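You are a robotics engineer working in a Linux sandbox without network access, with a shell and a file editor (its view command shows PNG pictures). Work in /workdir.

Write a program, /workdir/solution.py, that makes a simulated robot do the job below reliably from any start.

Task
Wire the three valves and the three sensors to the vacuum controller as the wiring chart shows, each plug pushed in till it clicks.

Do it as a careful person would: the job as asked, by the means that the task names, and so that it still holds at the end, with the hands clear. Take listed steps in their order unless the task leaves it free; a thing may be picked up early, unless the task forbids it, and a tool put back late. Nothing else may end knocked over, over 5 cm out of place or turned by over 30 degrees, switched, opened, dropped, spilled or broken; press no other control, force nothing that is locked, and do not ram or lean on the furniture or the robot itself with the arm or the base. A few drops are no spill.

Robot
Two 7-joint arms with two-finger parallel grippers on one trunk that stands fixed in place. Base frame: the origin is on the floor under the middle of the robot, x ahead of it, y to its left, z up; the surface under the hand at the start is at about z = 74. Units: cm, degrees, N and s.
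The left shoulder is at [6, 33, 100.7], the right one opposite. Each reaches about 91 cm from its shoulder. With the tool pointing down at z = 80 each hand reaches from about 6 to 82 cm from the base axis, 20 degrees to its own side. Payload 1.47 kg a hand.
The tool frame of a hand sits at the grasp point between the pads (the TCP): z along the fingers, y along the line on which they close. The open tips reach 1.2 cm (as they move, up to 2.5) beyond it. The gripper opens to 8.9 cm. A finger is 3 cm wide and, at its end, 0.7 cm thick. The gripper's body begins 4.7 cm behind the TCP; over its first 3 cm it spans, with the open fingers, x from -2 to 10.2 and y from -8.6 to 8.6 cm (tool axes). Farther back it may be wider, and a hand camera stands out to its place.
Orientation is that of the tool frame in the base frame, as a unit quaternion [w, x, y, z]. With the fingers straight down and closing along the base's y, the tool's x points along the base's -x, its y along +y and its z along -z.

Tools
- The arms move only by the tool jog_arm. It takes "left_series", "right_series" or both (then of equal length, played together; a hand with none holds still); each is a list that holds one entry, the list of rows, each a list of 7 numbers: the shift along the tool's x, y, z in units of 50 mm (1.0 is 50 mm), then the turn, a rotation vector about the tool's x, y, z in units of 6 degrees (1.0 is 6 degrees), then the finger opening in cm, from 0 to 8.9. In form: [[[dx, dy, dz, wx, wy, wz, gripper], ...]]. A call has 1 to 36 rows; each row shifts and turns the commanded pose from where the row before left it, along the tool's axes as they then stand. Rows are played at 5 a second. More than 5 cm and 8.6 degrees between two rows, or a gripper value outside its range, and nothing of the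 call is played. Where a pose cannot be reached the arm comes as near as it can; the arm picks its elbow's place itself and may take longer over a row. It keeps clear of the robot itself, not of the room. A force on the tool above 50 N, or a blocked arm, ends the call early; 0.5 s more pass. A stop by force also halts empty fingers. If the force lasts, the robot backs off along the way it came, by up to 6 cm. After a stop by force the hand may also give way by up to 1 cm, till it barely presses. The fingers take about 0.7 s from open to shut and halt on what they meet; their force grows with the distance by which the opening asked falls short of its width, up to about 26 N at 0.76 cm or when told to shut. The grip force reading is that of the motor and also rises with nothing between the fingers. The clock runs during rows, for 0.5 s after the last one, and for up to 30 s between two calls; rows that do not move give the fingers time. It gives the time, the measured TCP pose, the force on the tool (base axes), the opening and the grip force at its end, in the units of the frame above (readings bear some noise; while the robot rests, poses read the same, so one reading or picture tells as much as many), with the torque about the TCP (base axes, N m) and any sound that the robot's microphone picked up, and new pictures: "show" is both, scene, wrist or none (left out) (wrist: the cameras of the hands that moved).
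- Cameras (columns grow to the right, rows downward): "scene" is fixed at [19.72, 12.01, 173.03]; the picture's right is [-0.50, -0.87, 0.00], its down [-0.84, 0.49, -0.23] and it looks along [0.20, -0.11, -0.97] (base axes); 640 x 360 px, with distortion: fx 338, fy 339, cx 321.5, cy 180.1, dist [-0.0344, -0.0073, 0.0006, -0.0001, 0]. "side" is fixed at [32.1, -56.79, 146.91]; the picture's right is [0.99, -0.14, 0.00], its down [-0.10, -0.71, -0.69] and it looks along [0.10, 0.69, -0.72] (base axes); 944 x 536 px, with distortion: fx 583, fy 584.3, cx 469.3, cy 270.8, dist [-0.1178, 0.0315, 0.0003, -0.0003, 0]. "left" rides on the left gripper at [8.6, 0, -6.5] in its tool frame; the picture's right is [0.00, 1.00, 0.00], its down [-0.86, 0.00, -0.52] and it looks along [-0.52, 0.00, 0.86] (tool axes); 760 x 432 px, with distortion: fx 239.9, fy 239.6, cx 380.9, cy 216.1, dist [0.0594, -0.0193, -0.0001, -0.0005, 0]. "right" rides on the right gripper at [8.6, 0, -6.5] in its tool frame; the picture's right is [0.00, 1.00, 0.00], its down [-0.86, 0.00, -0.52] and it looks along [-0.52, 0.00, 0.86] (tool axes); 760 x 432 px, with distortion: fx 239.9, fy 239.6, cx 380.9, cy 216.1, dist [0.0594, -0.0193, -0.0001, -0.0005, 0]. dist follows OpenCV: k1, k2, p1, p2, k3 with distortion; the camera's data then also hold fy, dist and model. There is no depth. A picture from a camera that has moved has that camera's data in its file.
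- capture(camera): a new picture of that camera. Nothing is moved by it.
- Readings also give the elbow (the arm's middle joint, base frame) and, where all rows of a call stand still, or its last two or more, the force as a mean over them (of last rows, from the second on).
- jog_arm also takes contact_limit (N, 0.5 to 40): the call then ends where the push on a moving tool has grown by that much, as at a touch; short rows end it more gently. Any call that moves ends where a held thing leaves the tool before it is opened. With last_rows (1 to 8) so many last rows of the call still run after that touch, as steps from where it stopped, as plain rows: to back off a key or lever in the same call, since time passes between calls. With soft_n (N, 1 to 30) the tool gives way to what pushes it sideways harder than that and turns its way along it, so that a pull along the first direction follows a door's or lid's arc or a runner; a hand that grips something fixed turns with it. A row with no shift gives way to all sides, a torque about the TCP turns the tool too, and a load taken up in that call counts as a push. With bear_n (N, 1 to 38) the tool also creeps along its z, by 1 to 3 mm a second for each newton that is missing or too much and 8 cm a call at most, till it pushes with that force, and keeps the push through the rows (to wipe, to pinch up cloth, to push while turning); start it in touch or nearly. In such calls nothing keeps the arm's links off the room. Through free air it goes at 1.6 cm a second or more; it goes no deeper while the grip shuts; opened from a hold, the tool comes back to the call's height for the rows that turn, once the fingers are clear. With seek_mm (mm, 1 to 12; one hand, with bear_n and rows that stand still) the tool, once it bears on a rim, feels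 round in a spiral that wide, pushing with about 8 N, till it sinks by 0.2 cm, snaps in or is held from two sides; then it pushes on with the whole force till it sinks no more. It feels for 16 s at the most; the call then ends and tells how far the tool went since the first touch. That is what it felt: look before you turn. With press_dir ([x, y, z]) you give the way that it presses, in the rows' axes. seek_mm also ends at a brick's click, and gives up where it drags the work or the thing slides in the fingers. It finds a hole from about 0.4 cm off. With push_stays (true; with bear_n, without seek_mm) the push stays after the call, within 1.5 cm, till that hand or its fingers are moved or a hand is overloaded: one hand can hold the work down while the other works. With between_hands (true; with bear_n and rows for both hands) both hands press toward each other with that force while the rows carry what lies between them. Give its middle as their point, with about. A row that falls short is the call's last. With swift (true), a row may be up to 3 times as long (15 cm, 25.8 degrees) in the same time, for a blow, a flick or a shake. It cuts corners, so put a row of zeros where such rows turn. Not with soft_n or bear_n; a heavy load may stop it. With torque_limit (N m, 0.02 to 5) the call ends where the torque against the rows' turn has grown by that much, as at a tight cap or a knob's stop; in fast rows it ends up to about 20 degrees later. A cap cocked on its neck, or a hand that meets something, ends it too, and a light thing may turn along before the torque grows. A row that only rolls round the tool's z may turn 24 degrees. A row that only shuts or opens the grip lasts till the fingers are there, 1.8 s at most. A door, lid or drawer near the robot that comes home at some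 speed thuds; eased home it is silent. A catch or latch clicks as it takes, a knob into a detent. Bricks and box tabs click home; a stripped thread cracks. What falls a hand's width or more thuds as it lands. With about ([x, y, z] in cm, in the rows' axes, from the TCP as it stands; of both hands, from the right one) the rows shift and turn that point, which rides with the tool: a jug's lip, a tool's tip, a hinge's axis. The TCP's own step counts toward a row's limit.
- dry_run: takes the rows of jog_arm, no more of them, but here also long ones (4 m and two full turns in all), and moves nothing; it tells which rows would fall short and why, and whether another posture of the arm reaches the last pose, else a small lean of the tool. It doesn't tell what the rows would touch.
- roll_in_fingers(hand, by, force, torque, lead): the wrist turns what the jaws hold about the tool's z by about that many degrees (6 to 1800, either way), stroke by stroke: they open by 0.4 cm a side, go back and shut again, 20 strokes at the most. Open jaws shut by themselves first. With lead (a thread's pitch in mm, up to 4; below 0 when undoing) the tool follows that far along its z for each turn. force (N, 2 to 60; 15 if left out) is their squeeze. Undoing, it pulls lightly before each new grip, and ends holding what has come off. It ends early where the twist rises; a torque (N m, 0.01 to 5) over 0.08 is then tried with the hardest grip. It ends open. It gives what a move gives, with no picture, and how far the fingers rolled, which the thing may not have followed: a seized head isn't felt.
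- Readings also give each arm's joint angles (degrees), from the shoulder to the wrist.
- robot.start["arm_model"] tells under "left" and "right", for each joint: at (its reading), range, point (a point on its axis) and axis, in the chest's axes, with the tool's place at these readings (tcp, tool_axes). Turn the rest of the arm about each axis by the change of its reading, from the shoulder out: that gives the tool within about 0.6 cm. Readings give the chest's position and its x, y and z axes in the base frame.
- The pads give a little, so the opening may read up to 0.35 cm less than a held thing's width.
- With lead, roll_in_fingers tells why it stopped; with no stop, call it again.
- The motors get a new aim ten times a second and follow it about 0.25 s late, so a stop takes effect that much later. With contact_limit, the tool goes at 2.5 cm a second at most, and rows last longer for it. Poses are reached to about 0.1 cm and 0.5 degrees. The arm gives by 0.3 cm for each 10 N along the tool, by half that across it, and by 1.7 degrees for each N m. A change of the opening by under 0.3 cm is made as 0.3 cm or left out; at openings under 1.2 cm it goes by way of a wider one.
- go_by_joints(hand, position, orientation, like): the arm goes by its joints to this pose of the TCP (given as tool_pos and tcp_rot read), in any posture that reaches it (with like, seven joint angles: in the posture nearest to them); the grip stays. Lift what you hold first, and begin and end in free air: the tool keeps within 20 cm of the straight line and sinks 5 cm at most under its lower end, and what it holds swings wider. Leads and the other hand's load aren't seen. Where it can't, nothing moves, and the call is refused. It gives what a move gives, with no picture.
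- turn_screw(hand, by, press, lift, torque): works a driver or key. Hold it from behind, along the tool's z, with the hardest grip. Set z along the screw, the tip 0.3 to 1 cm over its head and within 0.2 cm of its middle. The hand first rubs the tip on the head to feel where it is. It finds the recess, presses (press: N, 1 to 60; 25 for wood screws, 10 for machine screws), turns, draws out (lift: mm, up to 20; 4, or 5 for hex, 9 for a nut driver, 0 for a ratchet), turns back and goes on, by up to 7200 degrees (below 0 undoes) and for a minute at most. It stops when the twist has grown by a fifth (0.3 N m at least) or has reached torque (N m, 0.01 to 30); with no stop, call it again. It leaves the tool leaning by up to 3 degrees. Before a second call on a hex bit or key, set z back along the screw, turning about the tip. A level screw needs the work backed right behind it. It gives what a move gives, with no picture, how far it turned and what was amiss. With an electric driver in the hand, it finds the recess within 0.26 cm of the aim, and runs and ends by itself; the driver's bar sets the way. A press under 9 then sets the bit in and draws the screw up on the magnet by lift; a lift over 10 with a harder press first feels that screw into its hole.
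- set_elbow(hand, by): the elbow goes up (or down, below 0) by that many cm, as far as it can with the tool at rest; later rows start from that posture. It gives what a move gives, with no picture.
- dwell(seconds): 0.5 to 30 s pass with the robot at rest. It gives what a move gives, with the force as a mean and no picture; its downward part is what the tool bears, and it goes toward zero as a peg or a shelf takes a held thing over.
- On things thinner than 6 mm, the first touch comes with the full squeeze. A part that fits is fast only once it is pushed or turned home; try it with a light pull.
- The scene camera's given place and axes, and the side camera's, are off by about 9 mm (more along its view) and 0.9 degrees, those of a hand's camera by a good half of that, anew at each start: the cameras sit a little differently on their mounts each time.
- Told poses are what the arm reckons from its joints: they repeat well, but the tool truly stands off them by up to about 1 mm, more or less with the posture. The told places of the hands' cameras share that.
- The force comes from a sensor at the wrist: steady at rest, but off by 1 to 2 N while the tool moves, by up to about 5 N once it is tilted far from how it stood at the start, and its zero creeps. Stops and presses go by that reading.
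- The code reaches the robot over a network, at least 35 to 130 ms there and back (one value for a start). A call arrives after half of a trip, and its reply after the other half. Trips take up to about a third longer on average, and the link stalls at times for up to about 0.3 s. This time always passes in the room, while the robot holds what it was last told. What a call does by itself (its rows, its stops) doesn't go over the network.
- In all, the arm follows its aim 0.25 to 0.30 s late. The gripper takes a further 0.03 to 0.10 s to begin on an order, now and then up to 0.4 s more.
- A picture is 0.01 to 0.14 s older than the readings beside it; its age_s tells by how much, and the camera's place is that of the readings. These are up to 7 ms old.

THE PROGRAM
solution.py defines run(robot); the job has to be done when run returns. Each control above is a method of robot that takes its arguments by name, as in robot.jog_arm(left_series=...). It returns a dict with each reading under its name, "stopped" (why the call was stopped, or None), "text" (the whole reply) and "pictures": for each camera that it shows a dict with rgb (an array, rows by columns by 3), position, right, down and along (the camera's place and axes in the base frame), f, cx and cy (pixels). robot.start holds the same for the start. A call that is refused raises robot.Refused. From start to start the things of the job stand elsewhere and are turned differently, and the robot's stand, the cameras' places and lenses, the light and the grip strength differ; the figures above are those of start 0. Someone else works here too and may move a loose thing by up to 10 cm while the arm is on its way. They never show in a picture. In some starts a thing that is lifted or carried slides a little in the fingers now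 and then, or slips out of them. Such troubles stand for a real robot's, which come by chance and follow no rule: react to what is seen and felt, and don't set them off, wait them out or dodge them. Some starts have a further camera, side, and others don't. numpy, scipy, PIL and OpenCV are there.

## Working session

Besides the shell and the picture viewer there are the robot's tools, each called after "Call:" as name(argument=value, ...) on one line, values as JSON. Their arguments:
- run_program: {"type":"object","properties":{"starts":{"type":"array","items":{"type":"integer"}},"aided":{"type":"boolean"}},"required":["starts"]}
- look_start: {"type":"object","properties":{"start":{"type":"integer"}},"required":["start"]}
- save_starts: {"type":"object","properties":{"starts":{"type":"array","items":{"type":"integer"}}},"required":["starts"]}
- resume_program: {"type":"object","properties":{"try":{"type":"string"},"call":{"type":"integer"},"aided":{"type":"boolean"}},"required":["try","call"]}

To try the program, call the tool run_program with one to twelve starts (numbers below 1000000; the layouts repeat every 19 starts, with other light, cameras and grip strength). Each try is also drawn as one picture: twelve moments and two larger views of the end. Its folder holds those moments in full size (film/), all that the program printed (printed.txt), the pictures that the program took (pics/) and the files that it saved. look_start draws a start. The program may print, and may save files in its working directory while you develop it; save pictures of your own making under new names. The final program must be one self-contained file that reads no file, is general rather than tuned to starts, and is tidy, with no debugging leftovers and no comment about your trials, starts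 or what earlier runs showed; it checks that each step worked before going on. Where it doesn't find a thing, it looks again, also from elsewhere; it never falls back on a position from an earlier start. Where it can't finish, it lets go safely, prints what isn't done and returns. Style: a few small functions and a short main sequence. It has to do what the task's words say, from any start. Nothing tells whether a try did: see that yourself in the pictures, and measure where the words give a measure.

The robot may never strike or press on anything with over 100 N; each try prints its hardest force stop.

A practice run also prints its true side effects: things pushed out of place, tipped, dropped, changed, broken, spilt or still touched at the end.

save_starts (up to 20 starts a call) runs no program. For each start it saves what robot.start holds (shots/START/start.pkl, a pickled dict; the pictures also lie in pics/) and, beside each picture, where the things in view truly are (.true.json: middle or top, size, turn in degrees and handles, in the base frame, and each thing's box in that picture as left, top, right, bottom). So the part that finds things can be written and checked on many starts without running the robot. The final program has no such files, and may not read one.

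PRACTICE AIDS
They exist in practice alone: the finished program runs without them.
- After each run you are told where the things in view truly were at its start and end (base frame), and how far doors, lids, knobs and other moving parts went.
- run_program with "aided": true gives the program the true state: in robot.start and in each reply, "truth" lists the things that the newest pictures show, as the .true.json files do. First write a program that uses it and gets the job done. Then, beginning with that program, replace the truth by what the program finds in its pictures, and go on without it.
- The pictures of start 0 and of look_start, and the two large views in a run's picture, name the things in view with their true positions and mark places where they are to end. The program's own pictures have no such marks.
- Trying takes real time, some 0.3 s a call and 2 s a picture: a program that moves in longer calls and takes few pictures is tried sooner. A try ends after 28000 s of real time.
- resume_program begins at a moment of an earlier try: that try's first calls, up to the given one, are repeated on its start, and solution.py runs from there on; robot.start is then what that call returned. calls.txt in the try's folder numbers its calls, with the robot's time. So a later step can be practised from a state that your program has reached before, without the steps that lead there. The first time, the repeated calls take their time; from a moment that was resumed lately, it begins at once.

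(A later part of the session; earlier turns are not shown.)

```bash
cd /workdir && cat dev/core3.py && cat dev/core4.py && cat dev/dbg.py && cat dev/e6.py && cat build.sh
```

```text
PLUG_R, PLUG_HALF, TAIL, CORD = 0.65, 1.3, 2.5, 28.6


def heading(yaw):
    return np.stack([np.cos(np.radians(yaw)), np.sin(np.radians(yaw)), np.zeros_like(yaw, float)], -1)


def wrapped(angle):
    return (angle + 180) % 360 - 180


def read_at(image, pixels, outside=0.0):
    return ndi.map_coordinates(image, np.moveaxis(pixels[..., ::-1], -1, 0), order=1, cval=outside)


def patch(u0, u1, v0, v1):
    u, v = np.meshgrid(np.linspace(u0, u1, 2 + int((u1 - u0) * 6)), np.linspace(v0, v1, 2 + int((v1 - v0) * 6)))
    return np.stack([u.ravel(), v.ravel(), 0 * u.ravel()], -1)


BODY = patch(-1.15, 1.15, -0.5, 0.5)
RIM = np.vstack([patch(-1.2, 1.2, 0.85, 1.1), patch(-1.2, 1.2, -1.1, -0.85), patch(1.7, 2.0, -0.6, 0.6)])
SLEEVE = patch(-2.25, -1.8, -0.12, 0.12)
AROUND = patch(-1.9, 1.9, -1.1, 1.1)
PADS = np.vstack([patch(-2.5, 0.7, 0.95, 1.95), patch(-2.5, 0.7, -1.95, -0.95)])
Plug = namedtuple("Plug", "place yaw")


def plug_maps(view, sign):
    rgb = view.balanced()
    colour = np.clip((sign * view.tint() - 0.08) / 0.3, 0, 1)
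    black = np.clip((0.75 - rgb.max(2) / cv2.GaussianBlur(np.clip(rgb.mean(2), 0.3, 1.3), (0, 0), 15)) / 0.4, 0, 1)
    return colour, black


def mean_over(view, image, places, yaw, points):
    return read_at(image, view.project(places[..., None, :] + points @ turned(yaw).T)).mean(-1)


def find_plugs(view, sign, places):
    """The plugs of one colour that lie at some of the places, the clearest first."""
    colour, black = plug_maps(view, sign)
    places = places[ndi.uniform_filter(view.sample(colour, places), 3) > 0.9]
    if not len(places):
        return []
    yaws = np.arange(-180.0, 180, 10)
    scores = np.array([mean_over(view, colour, places, yaw, BODY) - mean_over(view, colour, places, yaw, RIM)
                       + 0.3 * mean_over(view, black, places, yaw, SLEEVE) for yaw in yaws])
    best, yaws, plugs = scores.max(0), yaws[scores.argmax(0)], []
    while best.max() > 0.8:
        i = best.argmax()
        log('   plug score', best[i], places[i], yaws[i], level=2)
        plugs.append(refined(view, colour, black, Plug(places[i], yaws[i])))
        best[np.linalg.norm(places - places[i], axis=1) < 1.3] = 0
    return plugs


def refined(view, colour, black, plug):
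    """The plug's pose fitted to its outline."""
    edge = np.minimum(PLUG_HALF + 0.05 - abs(AROUND[:, 0]), PLUG_R - abs(AROUND[:, 1]))
    weight = np.tanh(edge / 0.1) * np.exp(-(edge / 0.35) ** 2)

    def misfit(q):
        points = plug.place + [q[0], q[1], 0] + AROUND @ turned(plug.yaw + 20 * q[2]).T
        return -(read_at(colour, view.project(points)) * weight).mean()

    q = minimize(misfit, np.zeros(3), method="Nelder-Mead",
                 options=dict(initial_simplex=np.vstack([np.zeros(3), 0.2 * np.eye(3)]), xatol=0.005, fatol=1.0)).x
    return Plug(plug.place + [q[0], q[1], 0], plug.yaw + 20 * q[2])


def clutter(view, plug):
    """Share of the fingers' landing places beside a plug that cords and other plugs take up."""
    return mean_over(view, np.clip((abs(view.tint()) - 0.12) / 0.2, 0, 1), plug.place, plug.yaw, PADS)


def trace_costs(view, sign, plugs, z):
    """costs[i, j]: how badly a smooth cord of the right length fits the picture from plug i to plug j."""
    yaws = np.array([plug.yaw for plug in plugs])
    tails = np.array([plug.place for plug in plugs]) - TAIL * heading(yaws)
    stretch = (view.place[2] - z) / (view.place[2] - tails[:, 2])
    extra = np.linalg.norm((tails - view.place)[:, :2], axis=1) * (stretch - 1)
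    tails = view.place + (tails - view.place) * stretch[:, None]
    tint = cv2.GaussianBlur(sign * view.tint(), (0, 0), 0.8)
    typical = np.median(read_at(tint, view.project(tails[:, None] + patch(-1.5, -1.4, -0.6, 0.6) @ np.array(
        [turned(yaw).T for yaw in yaws]))).max(1))
    gap = (1 - np.clip(tint / max(typical, 0.1), 0, 1)) ** 2
    costs, step, bends = np.full((len(tails),) * 2, 25.0), 0.4, np.arange(-25.0, 26, 5)
    for i in range(len(tails)):
        at, angle, cost = tails[i][None], np.array([yaws[i] + 180.0]), np.zeros(1)
        for n in range(1, int((CORD + 6) / step)):
            angle = (angle[:, None] + bends).ravel()
            at = np.repeat(at, len(bends), 0) + step * heading(angle)
            cost = (cost[:, None] + (bends / 25) ** 2).ravel() + read_at(gap, view.project(at), 0.3)
            order = cost.argsort()
            cells = np.round(np.c_[at[:, :2] / 0.15, angle / 5]).astype(int) @ [10 ** 6, 10 ** 3, 1]
            keep = order[np.sort(np.unique(cells[order], return_index=True)[1])[:1200]]
            at, angle, cost = at[keep], angle[keep], cost[keep]
            if n * step > CORD - 5:
                miss = ((at[:, None] - tails) ** 2).sum(-1) / 0.35 ** 2 + (wrapped(angle[:, None] - yaws) / 20) ** 2
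                length = (n * step - CORD - 0.5 * (extra[i] + extra)) / (1.0 + 0.5 * (extra[i] + extra))
                costs[i] = np.minimum(costs[i], (cost[:, None] + miss).min(0) + length ** 2)
    return np.minimum(costs, costs.T)


def pairings(items):
    if not items:
        yield []
    for other in items[1:]:
        for rest in pairings([item for item in items[1:] if item != other]):
            yield [(items[0], other)] + rest


def abreast(a, b):
    along, across, _ = abs((b.place - a.place) @ turned(a.yaw))
    return abs(wrapped(a.yaw - b.yaw)) < 12 and along < 1.6 and across < 5.6


class Station:
    """One hand, the colour of its leads (+1 orange, -1 blue) and the sockets as that hand measures them."""

    def __init__(self, robot, side, sign):
        self.arm, self.sign = Arm(robot, side), sign
        self.pin = 1.0 if sign > 0 else 1.4

    def at(self, ahead, left, up):
        return self.centre + turned(self.yaw) @ [ahead, left, up - SOCKET_Z]

    def park(self):
        self.arm.move([self.arm.aim[0], self.arm.aim[1], max(self.arm.aim[2], 95)])
        self.arm.move([30, 42 * self.sign, 102], down(), OPEN)

    def locate(self):
        arm, s = self.arm, self.sign
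        arm.move([33, 4 + 6 * s, 100], down(0, -25), OPEN)
        score, self.centre, self.yaw = spot_rig(arm.look())
        shots = []
        for ahead, left, up, pitch in ((-9, 5, 12.5, -25), (-9, 17, 12.5, 0), (-4.2, 20.6, 6.5, 0), (-4.2, 13, 6.5, 0), (-4.2, 5.7, 6.5, 0)):
            arm.move(self.at(ahead, s * left, up), down(self.yaw, pitch))
            shots.append(dict(picture=arm.look().picture, pos=arm.pos, rot=arm.rot))
        q, self.sockets, seen, res = calibrate(shots[::-1], self.centre, self.yaw)
        arm.mount, self.centre, self.yaw = q[:6], q[6:9], q[9]
        self.bench = self.centre[2] - SOCKET_Z
        log('cal', q[:10], [len(x) for x in seen], res[22:].std())
        arm.move(self.at(-6, s * 5.7, 13))

    def survey(self, n, anchor=None, before=()):
        arm = self.arm
        arm.move(self.at(-18.5, 13 * self.sign, 24.5), down(self.yaw), 2.2)
        view = arm.look()
        places = sheet(self.at(-16.5, 13 * self.sign, PLUG_R), -turned(self.yaw) @ Y, -turned(self.yaw) @ X, 56, 32, 4)
        plugs = find_plugs(view, self.sign, places)[:n]
        log('survey', len(plugs), n, [(p.place[:2], int(p.yaw)) for p in plugs], pic='survey')
        if len(plugs) < n:
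            return view, None
        ends = plugs if anchor is None else [Plug(self.sockets[anchor] - PLUG_HALF * heading(self.yaw), self.yaw)] + plugs
        costs = trace_costs(view, self.sign, ends, self.bench + 0.3)
        raw = costs.copy()
        costs -= 3 * np.array([[abreast(a, b) for b in ends] for a in ends])
        if anchor is not None:
            costs[0] += [4 * any(np.linalg.norm(p.place - b.place) < 0.3 and abs(wrapped(p.yaw - b.yaw)) < 6 for b in before) for p in ends]
        ranked = sorted((sum(costs[pair] for pair in pairs), pairs) for pairs in pairings(list(range(len(ends)))))
        other = [c for c, pairs in ranked if pairs[0] != ranked[0][1][0]]
        log('  pairs', ranked[0][1], np.array([raw[p] for p in ranked[0][1]]), 'margin', other[0] - ranked[0][0] if other else None)
        return view, [(ends[a], ends[b]) for a, b in ranked[0][1]]

    def plan(self, view, leads, links):
        def loop(link):
            a, b = self.sockets[list(link)] - 3.8 * heading(self.yaw)
            t = np.linspace(0, 1, 30)[:, None]
            depth = 0.5 * np.sqrt(CORD ** 2 - 1.3 * np.sum((a - b) ** 2))
            return a + (b - a) * t * t * (3 - 2 * t) - 3.7 * depth * t * (1 - t) * heading(self.yaw)

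        def cost(steps):
            total = 0
            for k, (lead, link) in enumerate(steps):
                total += (np.linalg.norm((lead[0].place + lead[1].place - self.sockets[list(link)].sum(0))[1] / 2) / 10) ** 2
                for later, _ in steps[k + 1:]:
                    for p in later:
                        total += 2 * np.exp(-(np.linalg.norm((loop(link) - p.place + 0.9 * heading(p.yaw))[:, :2], axis=1).min() / 2.5) ** 2)
            return total + 10 * min(clutter(view, p) for p in steps[0][0])

        lead, link = min((list(zip(a, b)) for a in permutations(leads) for b in permutations(links)), key=cost)[0]
        lead = sorted(lead, key=lambda p: -(p.place - 8 * heading(p.yaw))[1])
        k = min((0, 1), key=lambda k: np.linalg.norm((self.sockets[link[k]] - lead[k].place)[1]) + 200 * clutter(view, lead[k]))
        return lead[k], link[k], link[1 - k]

    def pick(self, plug):
        arm = self.arm
        arm.move([plug.place[0] + 6, plug.place[1], self.bench + 12], down(self.yaw), 2.2)
        view = arm.look()
        near = find_plugs(view, self.sign, sheet(plug.place, -Y, -X, 2, 2, 6))
        log('hover', [(p.place[:2], round(p.yaw, 1), round(clutter(view, p), 3)) for p in near], pic='hover', plug=near[0] if near else None)
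        if not near:
            return False
        plug = near[0]
        spot = plug.place - 0.9 * heading(plug.yaw) + 2.0 * Z
        arm.move(spot + 7 * Z, down(plug.yaw))
        arm.move(spot + 3 * Z)
        if not arm.move(spot, step=0.5, contact_limit=5):
            log('  touch at', arm.pos - spot)
        arm.move(grip=0.0, rest=2)
        self.drop = arm.pos[2] - plug.place[2]
        log('grasp', arm.pos - spot, arm.width, arm.force)
        if not 1.1 < arm.width < 1.45:
            arm.move(grip=2.2, rest=1)
            arm.move(arm.aim + 9 * Z)
            return False
        arm.move(arm.aim + 6 * Z, step=1.5)
        return True

    def in_hand(self):
        arm = self.arm
        view = arm.look()
        u = np.arange(-3, 5, 0.02)
        points = sheet(arm.pos + arm.rot @ [-1, 0, self.drop - 0.6], -arm.rot @ X, arm.rot @ Y, 8, 2, 50)
        colour = view.sample(plug_maps(view, self.sign)[0], points)
        line = colour[42:59].mean(0) > 0.5
        labels, _ = ndi.label(line)
        run = np.nonzero(labels == np.bincount(labels[line]).argmax())[0] if line.any() else np.array([0])
        rear, front = run[0] / 50 - 3, run[-1] / 50 - 3
        mid = colour[:, run[len(run) // 3:]].mean(1)
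        side = (mid @ np.arange(len(mid)) / mid.sum() - 50) / 50
        log('inhand', round(rear, 2), round(front, 2), round(side, 3), round(mid.sum() / 50, 2), pic='hand', drop=self.drop, arm=arm)
        return rear, front, side

    def insert(self, index):
        arm, ahead = self.arm, heading(self.yaw)
        home = self.sockets[index] + self.drop * Z - 2.2 * ahead
        start = home - (self.pin + 1.2) * ahead
        arm.move(start + 3 * Z, down(self.yaw), step=1.5)
        arm.move(start, step=1)
        self.in_hand()
        start = home - (self.pin + 0.4) * ahead
        arm.move(start, step=0.5)
        for _ in range(3):
            if np.linalg.norm((start - arm.pos)[1:]) < 0.04:
                break
            log('   fix', start - arm.pos, level=2)
            arm.move(arm.aim + start - arm.pos)
        log('  aligned', start - arm.pos, np.degrees(Rotation.from_matrix(arm.rot @ down(self.yaw).T).as_rotvec()))
        arm.move(arm.aim + (self.pin + 0.6) * ahead, step=0.15, contact_limit=6)
        log('  touch', arm.pos - home, arm.force, heard(arm), arm.reply['stopped'] is not None)
        ok = heard(arm)
        if not ok:
            seek = dict(seek_mm=5) if (home - arm.pos) @ ahead > self.pin - 0.3 else {}
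            arm.move(rest=8, bear_n=24, press_dir=[-1, 0, 0], **seek)
            arm.aim, arm.aim_rot = arm.pos, arm.rot
            ok = heard(arm)
            log('  bear', seek, arm.pos - home, arm.force, np.degrees(Rotation.from_matrix(arm.rot @ down(self.yaw).T).as_rotvec()), ok, arm.reply['stopped'])
        arm.move(arm.pos, grip=2.2, rest=1)
        arm.move(arm.aim - 0.5 * ahead + 7 * Z, step=1.5)
        log('INSERT', index, ok, socket=self.sockets[index])
        return ok

    def wire(self, links):
        links = list(links)
        while links:
            for _ in range(3):
                view, leads = self.survey(2 * len(links))
                if leads:
                    plug, first, second = self.plan(view, leads, links)
                    if self.pick(plug):
                        break
            else:
                return log('FAIL first')
            self.insert(first)
            before = [p for lead in leads for p in lead]
            for _ in range(3):
                view, leads = self.survey(2 * len(links) - 1, first, before)
                if leads and self.pick(leads[0][1]):
                    break
            else:
                return log('FAIL second')
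            self.insert(second)
            links.remove(tuple(sorted((first, second))))
        self.survey(0) if False else None


def heard(arm):
    return 'snap' in arm.reply['text'] or 'click' in arm.reply['text']


def run(robot):
    log_start(robot)
    stations = Station(robot, "left", 1), Station(robot, "right", -1)
    for s in stations:
        s.park()
    for s, links in zip(stations, ([(0, 4), (1, 3), (2, 5)], [(7, 9), (6, 10), (8, 11)])):
        s.locate()
        s.wire(links)
        s.arm.move(s.at(-18.5, 13 * s.sign, 24.5), down(s.yaw), 2.2); s.arm.look(); log('end', pic='end')
        s.park()


# ---- development logging ----
import pickle
np.set_printoptions(precision=2, suppress=True, linewidth=250)
DBG = dict(n=0, last=None, recs=[], t=0)
def _fmt(a):
    if isinstance(a, (float, np.floating)): return '%.2f' % a
    if isinstance(a, (list, tuple)): return '(' + ' '.join(_fmt(x) for x in a) + ')'
    return str(a)
def log(*a, level=1, pic=None, **kw):
    line = ' '.join(_fmt(x) for x in a)
    if pic:
        DBG['n'] += 1
        name = '%03d_%s' % (DBG['n'], pic)
        line = '[%s] ' % name + line
        r = DBG['last']
        arm = kw.pop('arm', None)
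        p = list(r['pictures'].values())[0]
        rec = dict(name=name, pic={k: v for k, v in p.items() if k != 'rgb'}, jpg=cv2.imencode('.png', p['rgb'][:, :, ::-1])[1], truth=r.get('truth'),
                   mount=DBG.get('mount'), pos=DBG['pose'][0], rot=DBG['pose'][1], call=DBG['calls'], kw={k: (tuple(v) if isinstance(v, tuple) else v) for k, v in kw.items()})
        with open('recs.pkl', 'ab') as f: pickle.dump(rec, f)
        if r.get('truth'):
            P = [t for t in r['truth'] if 'plug' in t['name']]
            at = kw['plug'].place if kw.get('plug') else arm.pos + arm.rot @ [-1, 0, 2] if arm else None
            if at is not None and P:
                t = min(P, key=lambda t: np.linalg.norm(t['centre'] - at))
                if np.linalg.norm(t['centre'] - at) < 2:
                    if arm: line += ' TRUE %s yaw %s tilt %s' % ((t['centre'] - arm.pos) @ arm.rot, t['yaw'], t['tilt'])
                    else: line += ' TRUE %s dyaw %.0f tilt %s' % ((t['centre'] - at) @ turned(kw['plug'].yaw), wrapped(2 * (t['yaw'] - 90 - kw['plug'].yaw)) / 2, t['tilt'])
    with open('log.txt', 'a') as f: f.write('%s%4d %s\n' % ('#' if level > 1 else ' ', DBG.get('calls', 0), line))
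def log_start(robot):
    DBG['calls'] = 0
    def wrap(name):
        fn = getattr(robot, name)
        def call(*a, **k):
            r = fn(*a, **k); DBG['calls'] += 1
            if name == 'capture': DBG['last'] = r
            elif name != 'dry_run':
                DBG['t'] = r.get('time')
                extra = [l for l in r['text'].split('\n') if not l.startswith(('time', 'left', 'right', 'chest'))]
                if extra: log('      >', ' | '.join(extra)[:260], level=2)
            return r
        setattr(robot, name, call)
    for n in ('jog_arm', 'capture', 'dwell', 'go_by_joints', 'dry_run', 'set_elbow'): wrap(n)
    look = Arm.look
    def look2(self):
        DBG['mount'] = self.mount; DBG['pose'] = self.pos, self.rot
        return look(self)
    Arm.look = look2
def run(robot):
    np.set_printoptions(precision=2, suppress=True, linewidth=200)
    a = Arm(robot, 'left'); a.grip = 0.0
    def show(tag, pic=False):
        s = ''
        if pic:
            T = [t for t in robot.capture(camera='left')['truth'] if 'plug' in t['name']]
            t = min(T, key=lambda t: np.linalg.norm(t['centre'] - a.pos))
            s = (t['centre'], t['yaw'], t['tilt'])
        print(tag, a.pos, 'rot', np.degrees(Rotation.from_matrix(a.rot @ down().T).as_rotvec()), 'F', a.force, 'M', a.reply['left_wrist_torque'], 'SNAP' if 'snap' in a.reply['text'] else '', s)
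    show('start', True)
    zero = a.force.copy()
    for i in range(12):
        f = a.force - zero
        tilt = Rotation.from_matrix(a.rot @ down().T).as_rotvec()
        a.move(a.aim + (0.5 if i == 0 else 0.25) * X + [0, 0.035 * f[1], 0.035 * f[2] + (0.04 if f[0] < -1.5 else 0)], Rotation.from_rotvec(-0.7 * tilt).as_matrix() @ a.aim_rot); show('step %d' % i, i % 2 == 0)
        if 'snap' in a.reply['text']: break
    show('end', True); print(a.aim)
cat dev/core1.py dev/core2.py dev/core3.py dev/core4.py dev/dbg.py > solution.py
```

```bash
cd /workdir; ls runs; cat runs/007_start12/log.txt | grep -v '^#' | cut -c1-220 | head -80
```

```text
002_start0
003_start0
004_start0
005_start0
006_start11
006_start12
006_start15
006_start16
006_start4
006_start6
006_start7
006_start8
007_start0
007_start12
008_start0
009_start0
   16 cal [-0.31  0.77  0.45  0.75  0.45  0.14 53.35  0.99 77.49  0.25] (6 6 6 6 12) 0.16
   19 [001_survey] survey 6 6 (([37.3  12.52] -29) ([35.22 26.25] 61) ([39.51 16.53] -30) ([43.9  5.5] 0) ([38.54 21.52] 13) ([43.76 10.1 ] -1))
   19   pairs ((0 2) (1 4) (3 5)) [2.95 3.76 3.29] margin 7.42
   21 [002_hover] hover (([43.98  5.54] 1.80 0.00)) TRUE [-0.18 -0.03  0.01] dyaw -1 tilt 90
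   25 grasp [-0.06 -0.06  0.02] 1.27 [ 0.1  0.  -0.2]
   29 [003_hand] inhand -0.72 2.32 0.09 1.28 TRUE [-0.84 -0.04  1.99] yaw 90.0 tilt 90
   30   aligned [0.02 0.03 0.01] [-0.    0.11  0.09]
   31   touch [-1.06  0.    0.06] [ 1.2  0.2 -0.1] False True
   32   bear {'seek_mm': 5} [-0.02 -0.03  0.11] [0.1 0.6 0.3] [ 2.17  4.25 -0.25] True stopped in row 9 (left hand): it sank and bears again, or is held from two sides; the commanded pose is now the measured one
   34 INSERT 5 True
   36 [004_survey] survey 5 5 (([37.29 12.5 ] -29) ([35.19 26.26] 61) ([39.48 16.51] -30) ([38.43 21.48] 14) ([45.64 11.26] 37))
   36   pairs ((0 5) (1 3) (2 4)) [3.66 2.96 3.87] margin 46.48
   38 [005_hover] hover (([45.85 11.33] 39.50 0.00)) TRUE [-0.13  0.07  0.11] dyaw -0 tilt 90
   42 grasp [-0.    0.02 -0.02] 1.24 [-0.3  0.   0.3]
   46 [006_hand] inhand -0.82 2.38 0.09 1.24 TRUE [-0.71 -0.1   1.95] yaw 90.0 tilt 90
   50   aligned [-0.09  0.04 -0.05] [-0.11 -0.23  0.09]
   51   touch [-0.97 -0.04  0.06] [0.5 0.4 0.4] False True
   52   bear {'seek_mm': 5} [-0.48  0.12 -0.08] [-2.6 -1.5 -9. ] [-3.21  1.02 -0.14] False None
   54 INSERT 2 False
   56 [007_survey] survey 4 4 (([39.54 16.49] -31) ([35.3  26.32] 60) ([38.53 21.48] 14) ([37.19 12.57] -30))
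   56   pairs ((0 3) (1 2)) [3.1  3.85] margin 5.51
   58 [008_hover] hover (([37.22 12.64] -30.20 0.00)) TRUE [ 0.06 -0.13  0.11] dyaw 0 tilt 90
   62 grasp [ 0.59 -0.08  0.36] 1.27 [-0.1  0.2  0.2]
   66 [009_hand] inhand -1.16 1.78 0.10 1.22 TRUE [-0.31 -0.09  2.31] yaw 91.0 tilt 90
   70   aligned [0.03 0.04 0.1 ] [-0.23 -1.72  0.55]
   71   touch [-0.6  -0.04  0.04] [0.6 0.3 1.5] False True
   72   bear {} [ 0.29 -0.04  0.07] [-25.1   6.2  12.6] [ 0.35 -0.8   0.21] True None
   74 INSERT 4 True
   76 [010_survey] survey 3 3 (([35.28 26.1 ] 62) ([38.5  21.43] 12) ([44.36 16.72] 46))
   76   pairs ((0 3) (1 2)) [3.8  3.81] margin 46.39
   78 [011_hover] hover (([44.62 16.94] 47.20 0.00)) TRUE [-0.25  0.07  0.11] dyaw -0 tilt 90
   81   touch at [ 1.13 -0.05  1.14]
   82 grasp [ 1.12 -0.05  1.14] 0.00 [ 0.   0.  -0.1]
   86 [012_survey] survey 3 3 (([35.28 26.15] 62) ([38.51 21.47] 12) ([44.78 16.76] 47))
   86   pairs ((0 3) (1 2)) [3.44 3.68] margin 46.88
   88 [013_hover] hover (([44.93 16.84] 50.10 0.00)) TRUE [-0.12  0.08  0.11] dyaw -0 tilt 90
   92 grasp [-0.03  0.01 -0.03] 1.24 [ 0.3 -0.1  0.1]
   96 [014_hand] inhand -0.80 2.44 0.06 1.21 TRUE [-0.75 -0.1   1.9 ] yaw 91.0 tilt 90
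   99   aligned [ 0.02  0.01 -0.03] [-0.11  0.11  0.21]
  100   touch [-0.87 -0.03  0.02] [ 0.3 -1.1  0.4] False True
  101   bear {'seek_mm': 5} [ 0.11 -0.07  0.09] [ 1.1 -0.8 -0.6] [0.45 3.56 0.09] True stopped in row 9 (left hand): it sank and bears again, or is held from two sides; the commanded pose is now the measured one
  103 INSERT 0 True
  105 [015_survey] survey 2 2 (([35.43 26.42] 63) ([38.51 21.47] 12))
  105   pairs ((0 1)) [3.82] margin None
  107 [016_hover] hover (([38.66 21.51] 12.40 0.00)) TRUE [-0.16  0.03  0.11] dyaw -0 tilt 90
  111 grasp [ 0.11  0.02 -0.03] 1.24 [ 0.1 -0.2 -0.1]
  115 [017_hand] inhand -0.94 2.36 0.10 1.20 TRUE [-0.66 -0.07  1.91] yaw -90.0 tilt 90
  117   aligned [ 0.   -0.    0.03] [-0.    0.23  0.09]
  118   touch [-0.86 -0.01 -0.  ] [ 0.8 -1.3  1.5] False True
  119   bear {'seek_mm': 5} [ 0.04 -0.12  0.31] [-0.2 -0.9  0.6] [1.47 9.53 0.67] False stopped in row 9 (left hand): it sank and bears again, or is held from two sides; the commanded pose is now the measured one
  121 INSERT 1 False
  123 [018_survey] survey 1 1 (([38.82 28.51] 117))
  123   pairs ((0 1)) [5.29] margin None
  125 [019_hover] hover (([38.89 28.54] 117.60 0.00)) TRUE [0.01 0.09 0.21] dyaw 1 tilt 84
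  129 grasp [ 0.01  0.01 -0.05] 1.27 [-0.1 -0.3  0.1]
  133 [020_hand] inhand -0.54 2.18 0.09 1.17 TRUE [-0.79 -0.01  1.8 ] yaw -86.0 tilt 84
  135   aligned [ 0.02  0.01 -0.01] [-0.    0.11  0.21]
  136   touch [-0.96  0.02  0.07] [-1.3 -0.6  0.7] False True
  137   bear {'seek_mm': 5} [-0.04  0.    0.08] [-0.8 -0.5 -0.7] [ 0.34  3.44 -0.37] True stopped in row 9 (left hand): it sank and bears again, or is held from two sides; the commanded pose is now the measured one
  139 INSERT 3 True
  141 [021_end] end
  155 cal [ 0.1   0.48 -0.93 -0.35  0.08 -0.15 53.29  1.   77.53 -0.13] (5 4 5 3 7) 0.14
  158 [022_survey] survey 6 6 (([41.27 -2.03] 22) ([ 37.97 -25.5 ] 15) ([43.03 -5.9 ] 21) ([ 42.98 -16.15] -14) ([ 36.76 -21.05] 14) ([ 44.64 -11.75] -18))
  158   pairs ((0 2) (1 4) (3 5)) [2.92 2.86 2.95] margin 7.26
  160 [023_hover] hover (([ 44.73 -11.74] -19.70 0.00)) TRUE [ 0.05  0.06 -0.03] dyaw 2 tilt 90
  164 grasp [ 0.04  0.01 -0.08] 1.32 [-0.2  0.2  0.2]
  168 [024_hand] inhand -0.82 2.10 -0.01 1.02 TRUE [-0.96  0.03  1.97] yaw 89.0 tilt 90
  169   aligned [0.04 0.01 0.  ] [ 0.23 -0.   -0.1 ]
  170   touch [-1.03  0.05  0.06] [-0.3  0.2 -0.2] False True
  171   bear {} [-0.43  0.06 -0.06] [-24.9  -4.7  10.2] [-0.34  1.38  0.01] False None
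  173 INSERT 8 False
  175 [025_survey] survey 5 5 (([41.35 -2.01] 22) ([ 38.01 -25.48] 14) ([ 46.77 -18.84] -33) ([ 36.75 -21.07] 15) ([43.36 -5.61] 17))
  175   pairs ((0 3) (1 5) (2 4)) [6.61 3.04 2.9 ] margin 43.35
  177 [026_hover] hover (([ 46.86 -18.83] -32.20 0.00)) TRUE [ 0.07 -0.04  0.07] dyaw -2 tilt 90
  180   touch at [ 1.19 -0.05  0.85]
  181 grasp [1.3  0.02 1.12] 0.00 [-0.7  0.6  4.6]
  185 [027_survey] survey 5 5 (([41.33 -1.98] 22) ([ 37.97 -25.46] 15) ([43.38 -5.57] 18) ([ 47.27 -18.39] -31) ([ 36.78 -21.02] 15))
  185   pairs ((0 4) (1 3) (2 5)) [9.91 3.3  2.88] margin 39.79
  187 [028_hover] hover (([ 47.36 -18.43] -29.30 0.00)) TRUE [ 0.07 -0.04 -0.03] dyaw -4 tilt 90
  191 grasp [0.07 0.03 0.07] 1.27 [-0.2  0.3  0.1]
```

View /workdir/start0/pics/000_side.png

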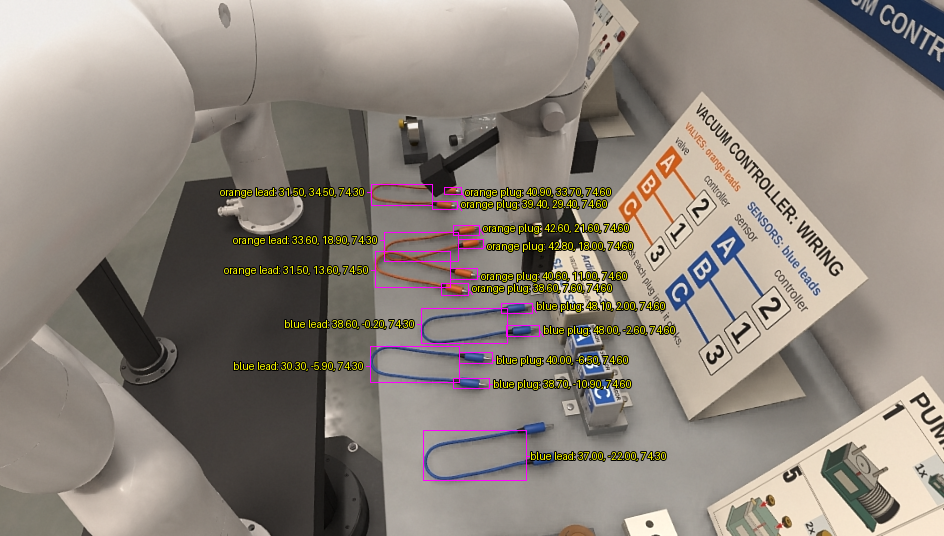

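```bash
cd /workdir && cat runs/007_start12/log.txt | grep -v '^#' | cut -c1-200 | tail -n +81; ls runs/007_start12 runs/007_start12/film; cat mont.py; cat geo.py | head -40
```

```text
  195 [029_hand] inhand -0.82 2.12 0.02 0.95 TRUE [-0.93  0.03  2.05] yaw 90.0 tilt 90
  196   aligned [-0.09  0.01  0.02] [0.11 0.11 0.24]
  197   touch [-0.97 -0.01  0.05] [ 0.   0.3 -0.6] False True
  198   bear {} [-0.36  0.01 -0.11] [-23.9  -1.   10.4] [-0.11  1.6   0.24] False None
  200 INSERT 11 False
  202 [030_survey] survey 4 4 (([41.35 -2.04] 21) ([ 37.97 -25.49] 14) ([42.98 -5.89] 22) ([ 36.77 -21.06] 15))
  202   pairs ((0 2) (1 3)) [3.   2.89] margin 50.11
  204 [031_hover] hover (([41.39 -2.02] 22.30 0.00)) TRUE [0.05 0.1  0.07] dyaw -0 tilt 90
  208 grasp [ 1.33  0.07 -0.03] 1.27 [-1.4  1.3  2.6]
  212 [032_hand] inhand -2.00 0.86 0.02 1.10 TRUE [ 0.26 -0.02  1.94] yaw 90.0 tilt 90
  215   aligned [0.06 0.02 0.  ] [-0.   -1.6  -0.22]
  216   touch [0.02 0.01 0.07] [-1.3  1.2  0.9] False True
  217   bear {} [0.63 0.03 0.05] [-23.7  -3.7   9. ] [-0.35 -1.37  0.13] False None
  219 INSERT 7 False
  221 [033_survey] survey 2 3 (([ 38.02 -25.5 ] 15) ([ 36.78 -21.08] 15))
  223 [034_survey] survey 2 3 (([ 38.02 -25.49] 15) ([ 36.81 -21.07] 14))
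  225 [035_survey] survey 2 3 (([ 38.03 -25.49] 15) ([ 36.8  -21.08] 14))
  225 FAIL second
  227 [036_end] end
runs/007_start12:
calls.txt
film
film.png
log.txt
pics
printed.txt
recs.pkl
solution.py

runs/007_start12/film:
00_0s.png
01_18s.png
02_36s.png
03_62s.png
04_95s.png
05_116s.png
06_138s.png
07_167s.png
08_199s.png
09_247s.png
10_290s.png
11_341s.png
import sys,cv2,numpy as np
# mont.py out cols scale files...
out,cols,sc=sys.argv[1],int(sys.argv[2]),float(sys.argv[3])
ims=[]
for f in sys.argv[4:]:
    im=cv2.imread(f); im=cv2.resize(im,None,fx=sc,fy=sc,interpolation=cv2.INTER_AREA if sc<1 else cv2.INTER_CUBIC)
    if ims: im=cv2.resize(im,ims[0].shape[1::-1])
    cv2.putText(im,f.split('/')[-1][:-4],(5,15),0,.5,(0,255,255),1); ims.append(im)
while len(ims)%cols: ims.append(np.zeros_like(ims[0]))
cv2.imwrite(out,np.vstack([np.hstack(ims[i:i+cols]) for i in range(0,len(ims),cols)]))
import pickle,cv2,numpy as np
np.set_printoptions(precision=3, suppress=True, linewidth=200)
def K(p): return np.array([[p['f'],0,p['cx']],[0,p['fy'],p['cy']],[0,0,1.]])
def axes(p): return np.array([p['right'],p['down'],p['along']]).T
def rays(p,uv):
    n=cv2.undistortPoints(np.array(uv,float).reshape(-1,1,2),K(p),np.array(p['dist'],float)).reshape(-1,2)
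    d=np.c_[n,np.ones(len(n))]@axes(p).T
    return d/np.linalg.norm(d,axis=1,keepdims=True)
def proj(p,X):
    c=(np.array(X,float).reshape(-1,3)-p['position'])@axes(p)
    return cv2.projectPoints(c,np.zeros(3),np.zeros(3),K(p),np.array(p['dist'],float))[0].reshape(-1,2)
def tri(obs):
    A=np.zeros((3,3));b=np.zeros(3)
    for p,uv in obs:
        d=rays(p,[uv])[0];M=np.eye(3)-np.outer(d,d);A+=M;b+=M@p['position']
    return np.linalg.solve(A,b)
def plane(p,o,ex,ey,w,h,s):
    u,v=np.meshgrid(np.arange(int(w*s))/s,np.arange(int(h*s))/s)
    X=np.array(o)+u[...,None]*np.array(ex)+v[...,None]*np.array(ey)
    m=proj(p,X.reshape(-1,3)).reshape(*u.shape,2).astype('f4')
    return cv2.remap(p['rgb'],m[...,0],m[...,1],cv2.INTER_CUBIC)
```

```bash
cd /workdir && cat > recs.py <<'EOF'
import sys, pickle, cv2, numpy as np
def load(run):
    out=[]
    with open('/workdir/runs/%s/recs.pkl'%run,'rb') as f:
        while True:
            try: r=pickle.load(f)
            except EOFError: break
            r['pic']['rgb']=cv2.imdecode(r['jpg'],1)[:,:,::-1]
            out.append(r)
    return out
if __name__=='__main__':
    # recs.py run cols scale [crop] names...
    run,cols,sc=sys.argv[1],int(sys.argv[2]),float(sys.argv[3])
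    R=load(run); keys=sys.argv[4:]
    crop=None
    if keys and keys[0].startswith('crop'):
        crop=[int(x) for x in keys[0][5:].split(',')]; keys=keys[1:]
    ims=[]
    for r in R:
        if any((k.isdigit() and int(r['name'][:3])==int(k)) or (not k.isdigit() and k in r['name']) for k in keys):
            im=r['pic']['rgb'][:,:,::-1]
            if crop: im=im[crop[1]:crop[3],crop[0]:crop[2]]
            im=cv2.resize(np.ascontiguousarray(im),None,fx=sc,fy=sc,interpolation=cv2.INTER_AREA if sc<1 else cv2.INTER_CUBIC)
            cv2.putText(im,r['name'],(5,15),0,.5,(0,255,255),1); ims.append(im)
    while len(ims)%cols: ims.append(np.zeros_like(ims[0]))
    cv2.imwrite('/workdir/v/z.png',np.vstack([np.hstack(ims[i:i+cols]) for i in range(0,len(ims),cols)]))
EOF
python3 recs.py 007_start12 2 1 15 18 21 30 33 36
```

```text
(no output)
```

View /workdir/v/z.png

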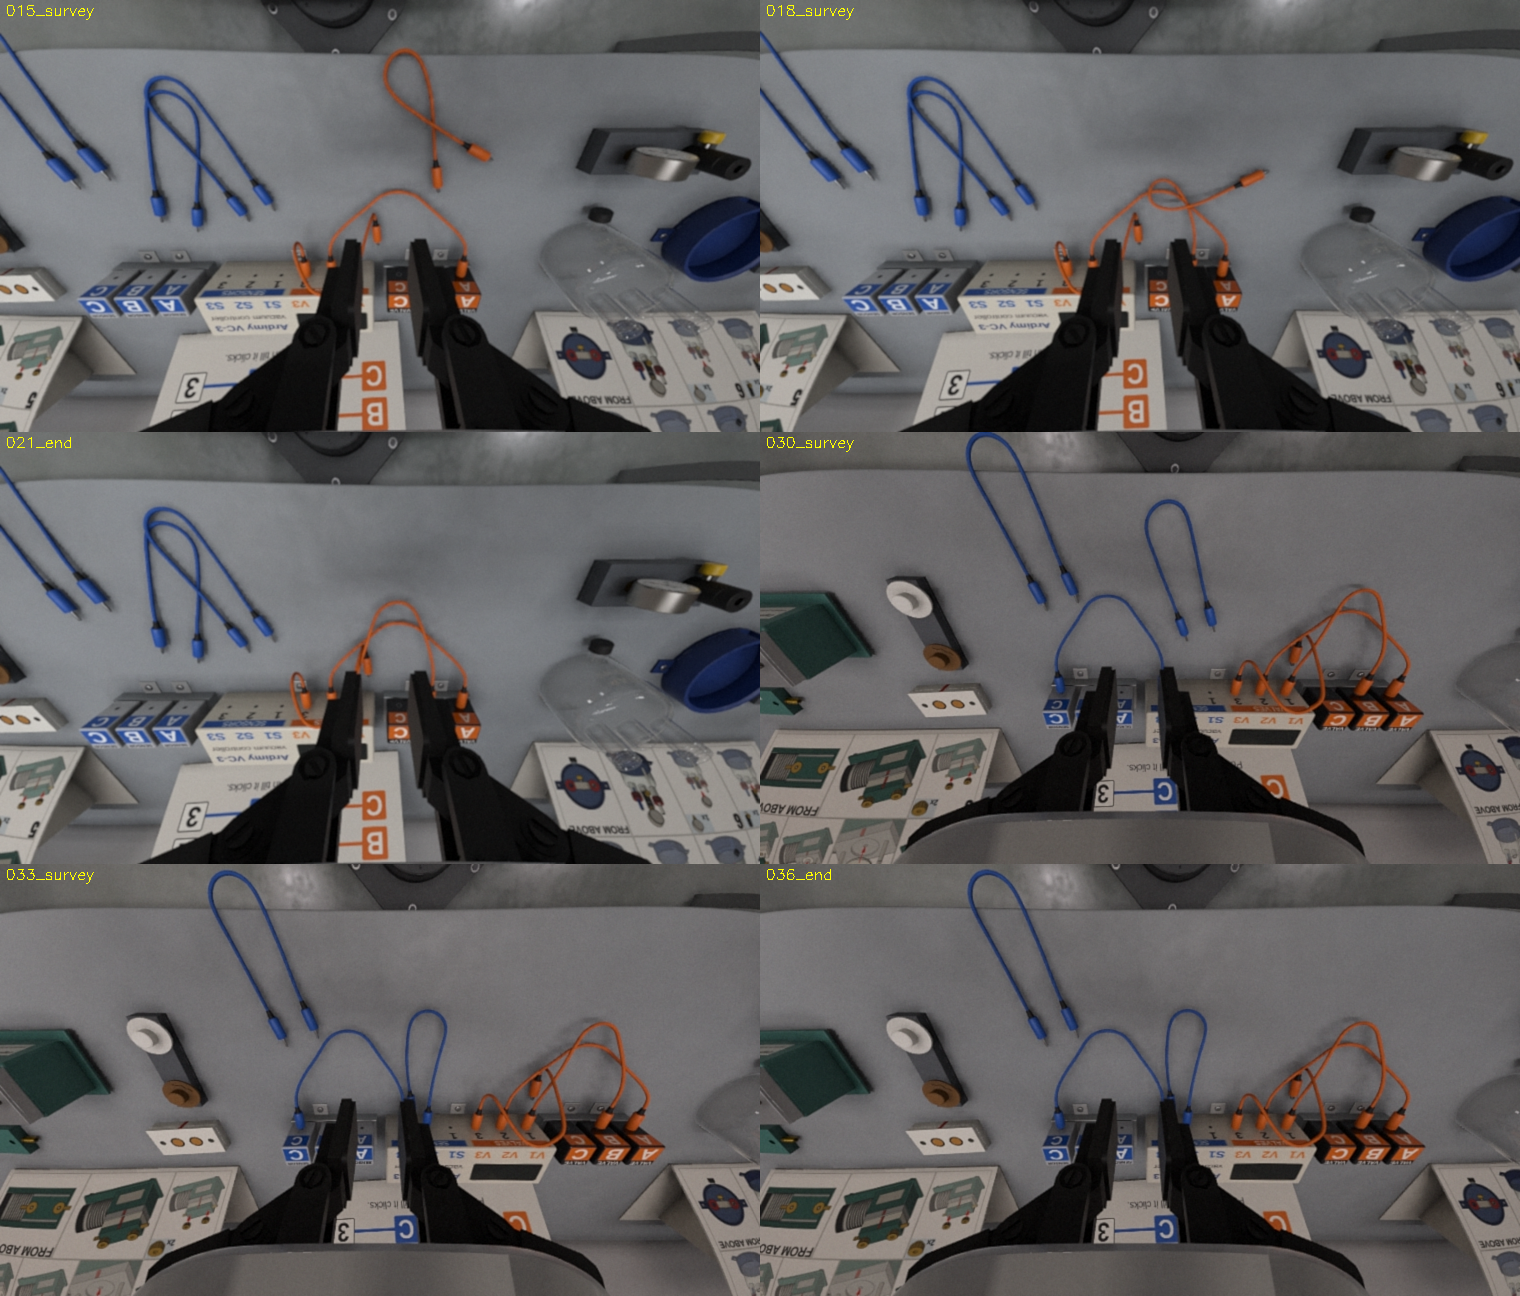

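```bash
cd /workdir && python3 recs.py 007_start12 3 0.66 1 2 3 4 5 6 7 8 9
```

```text
(no output)
```

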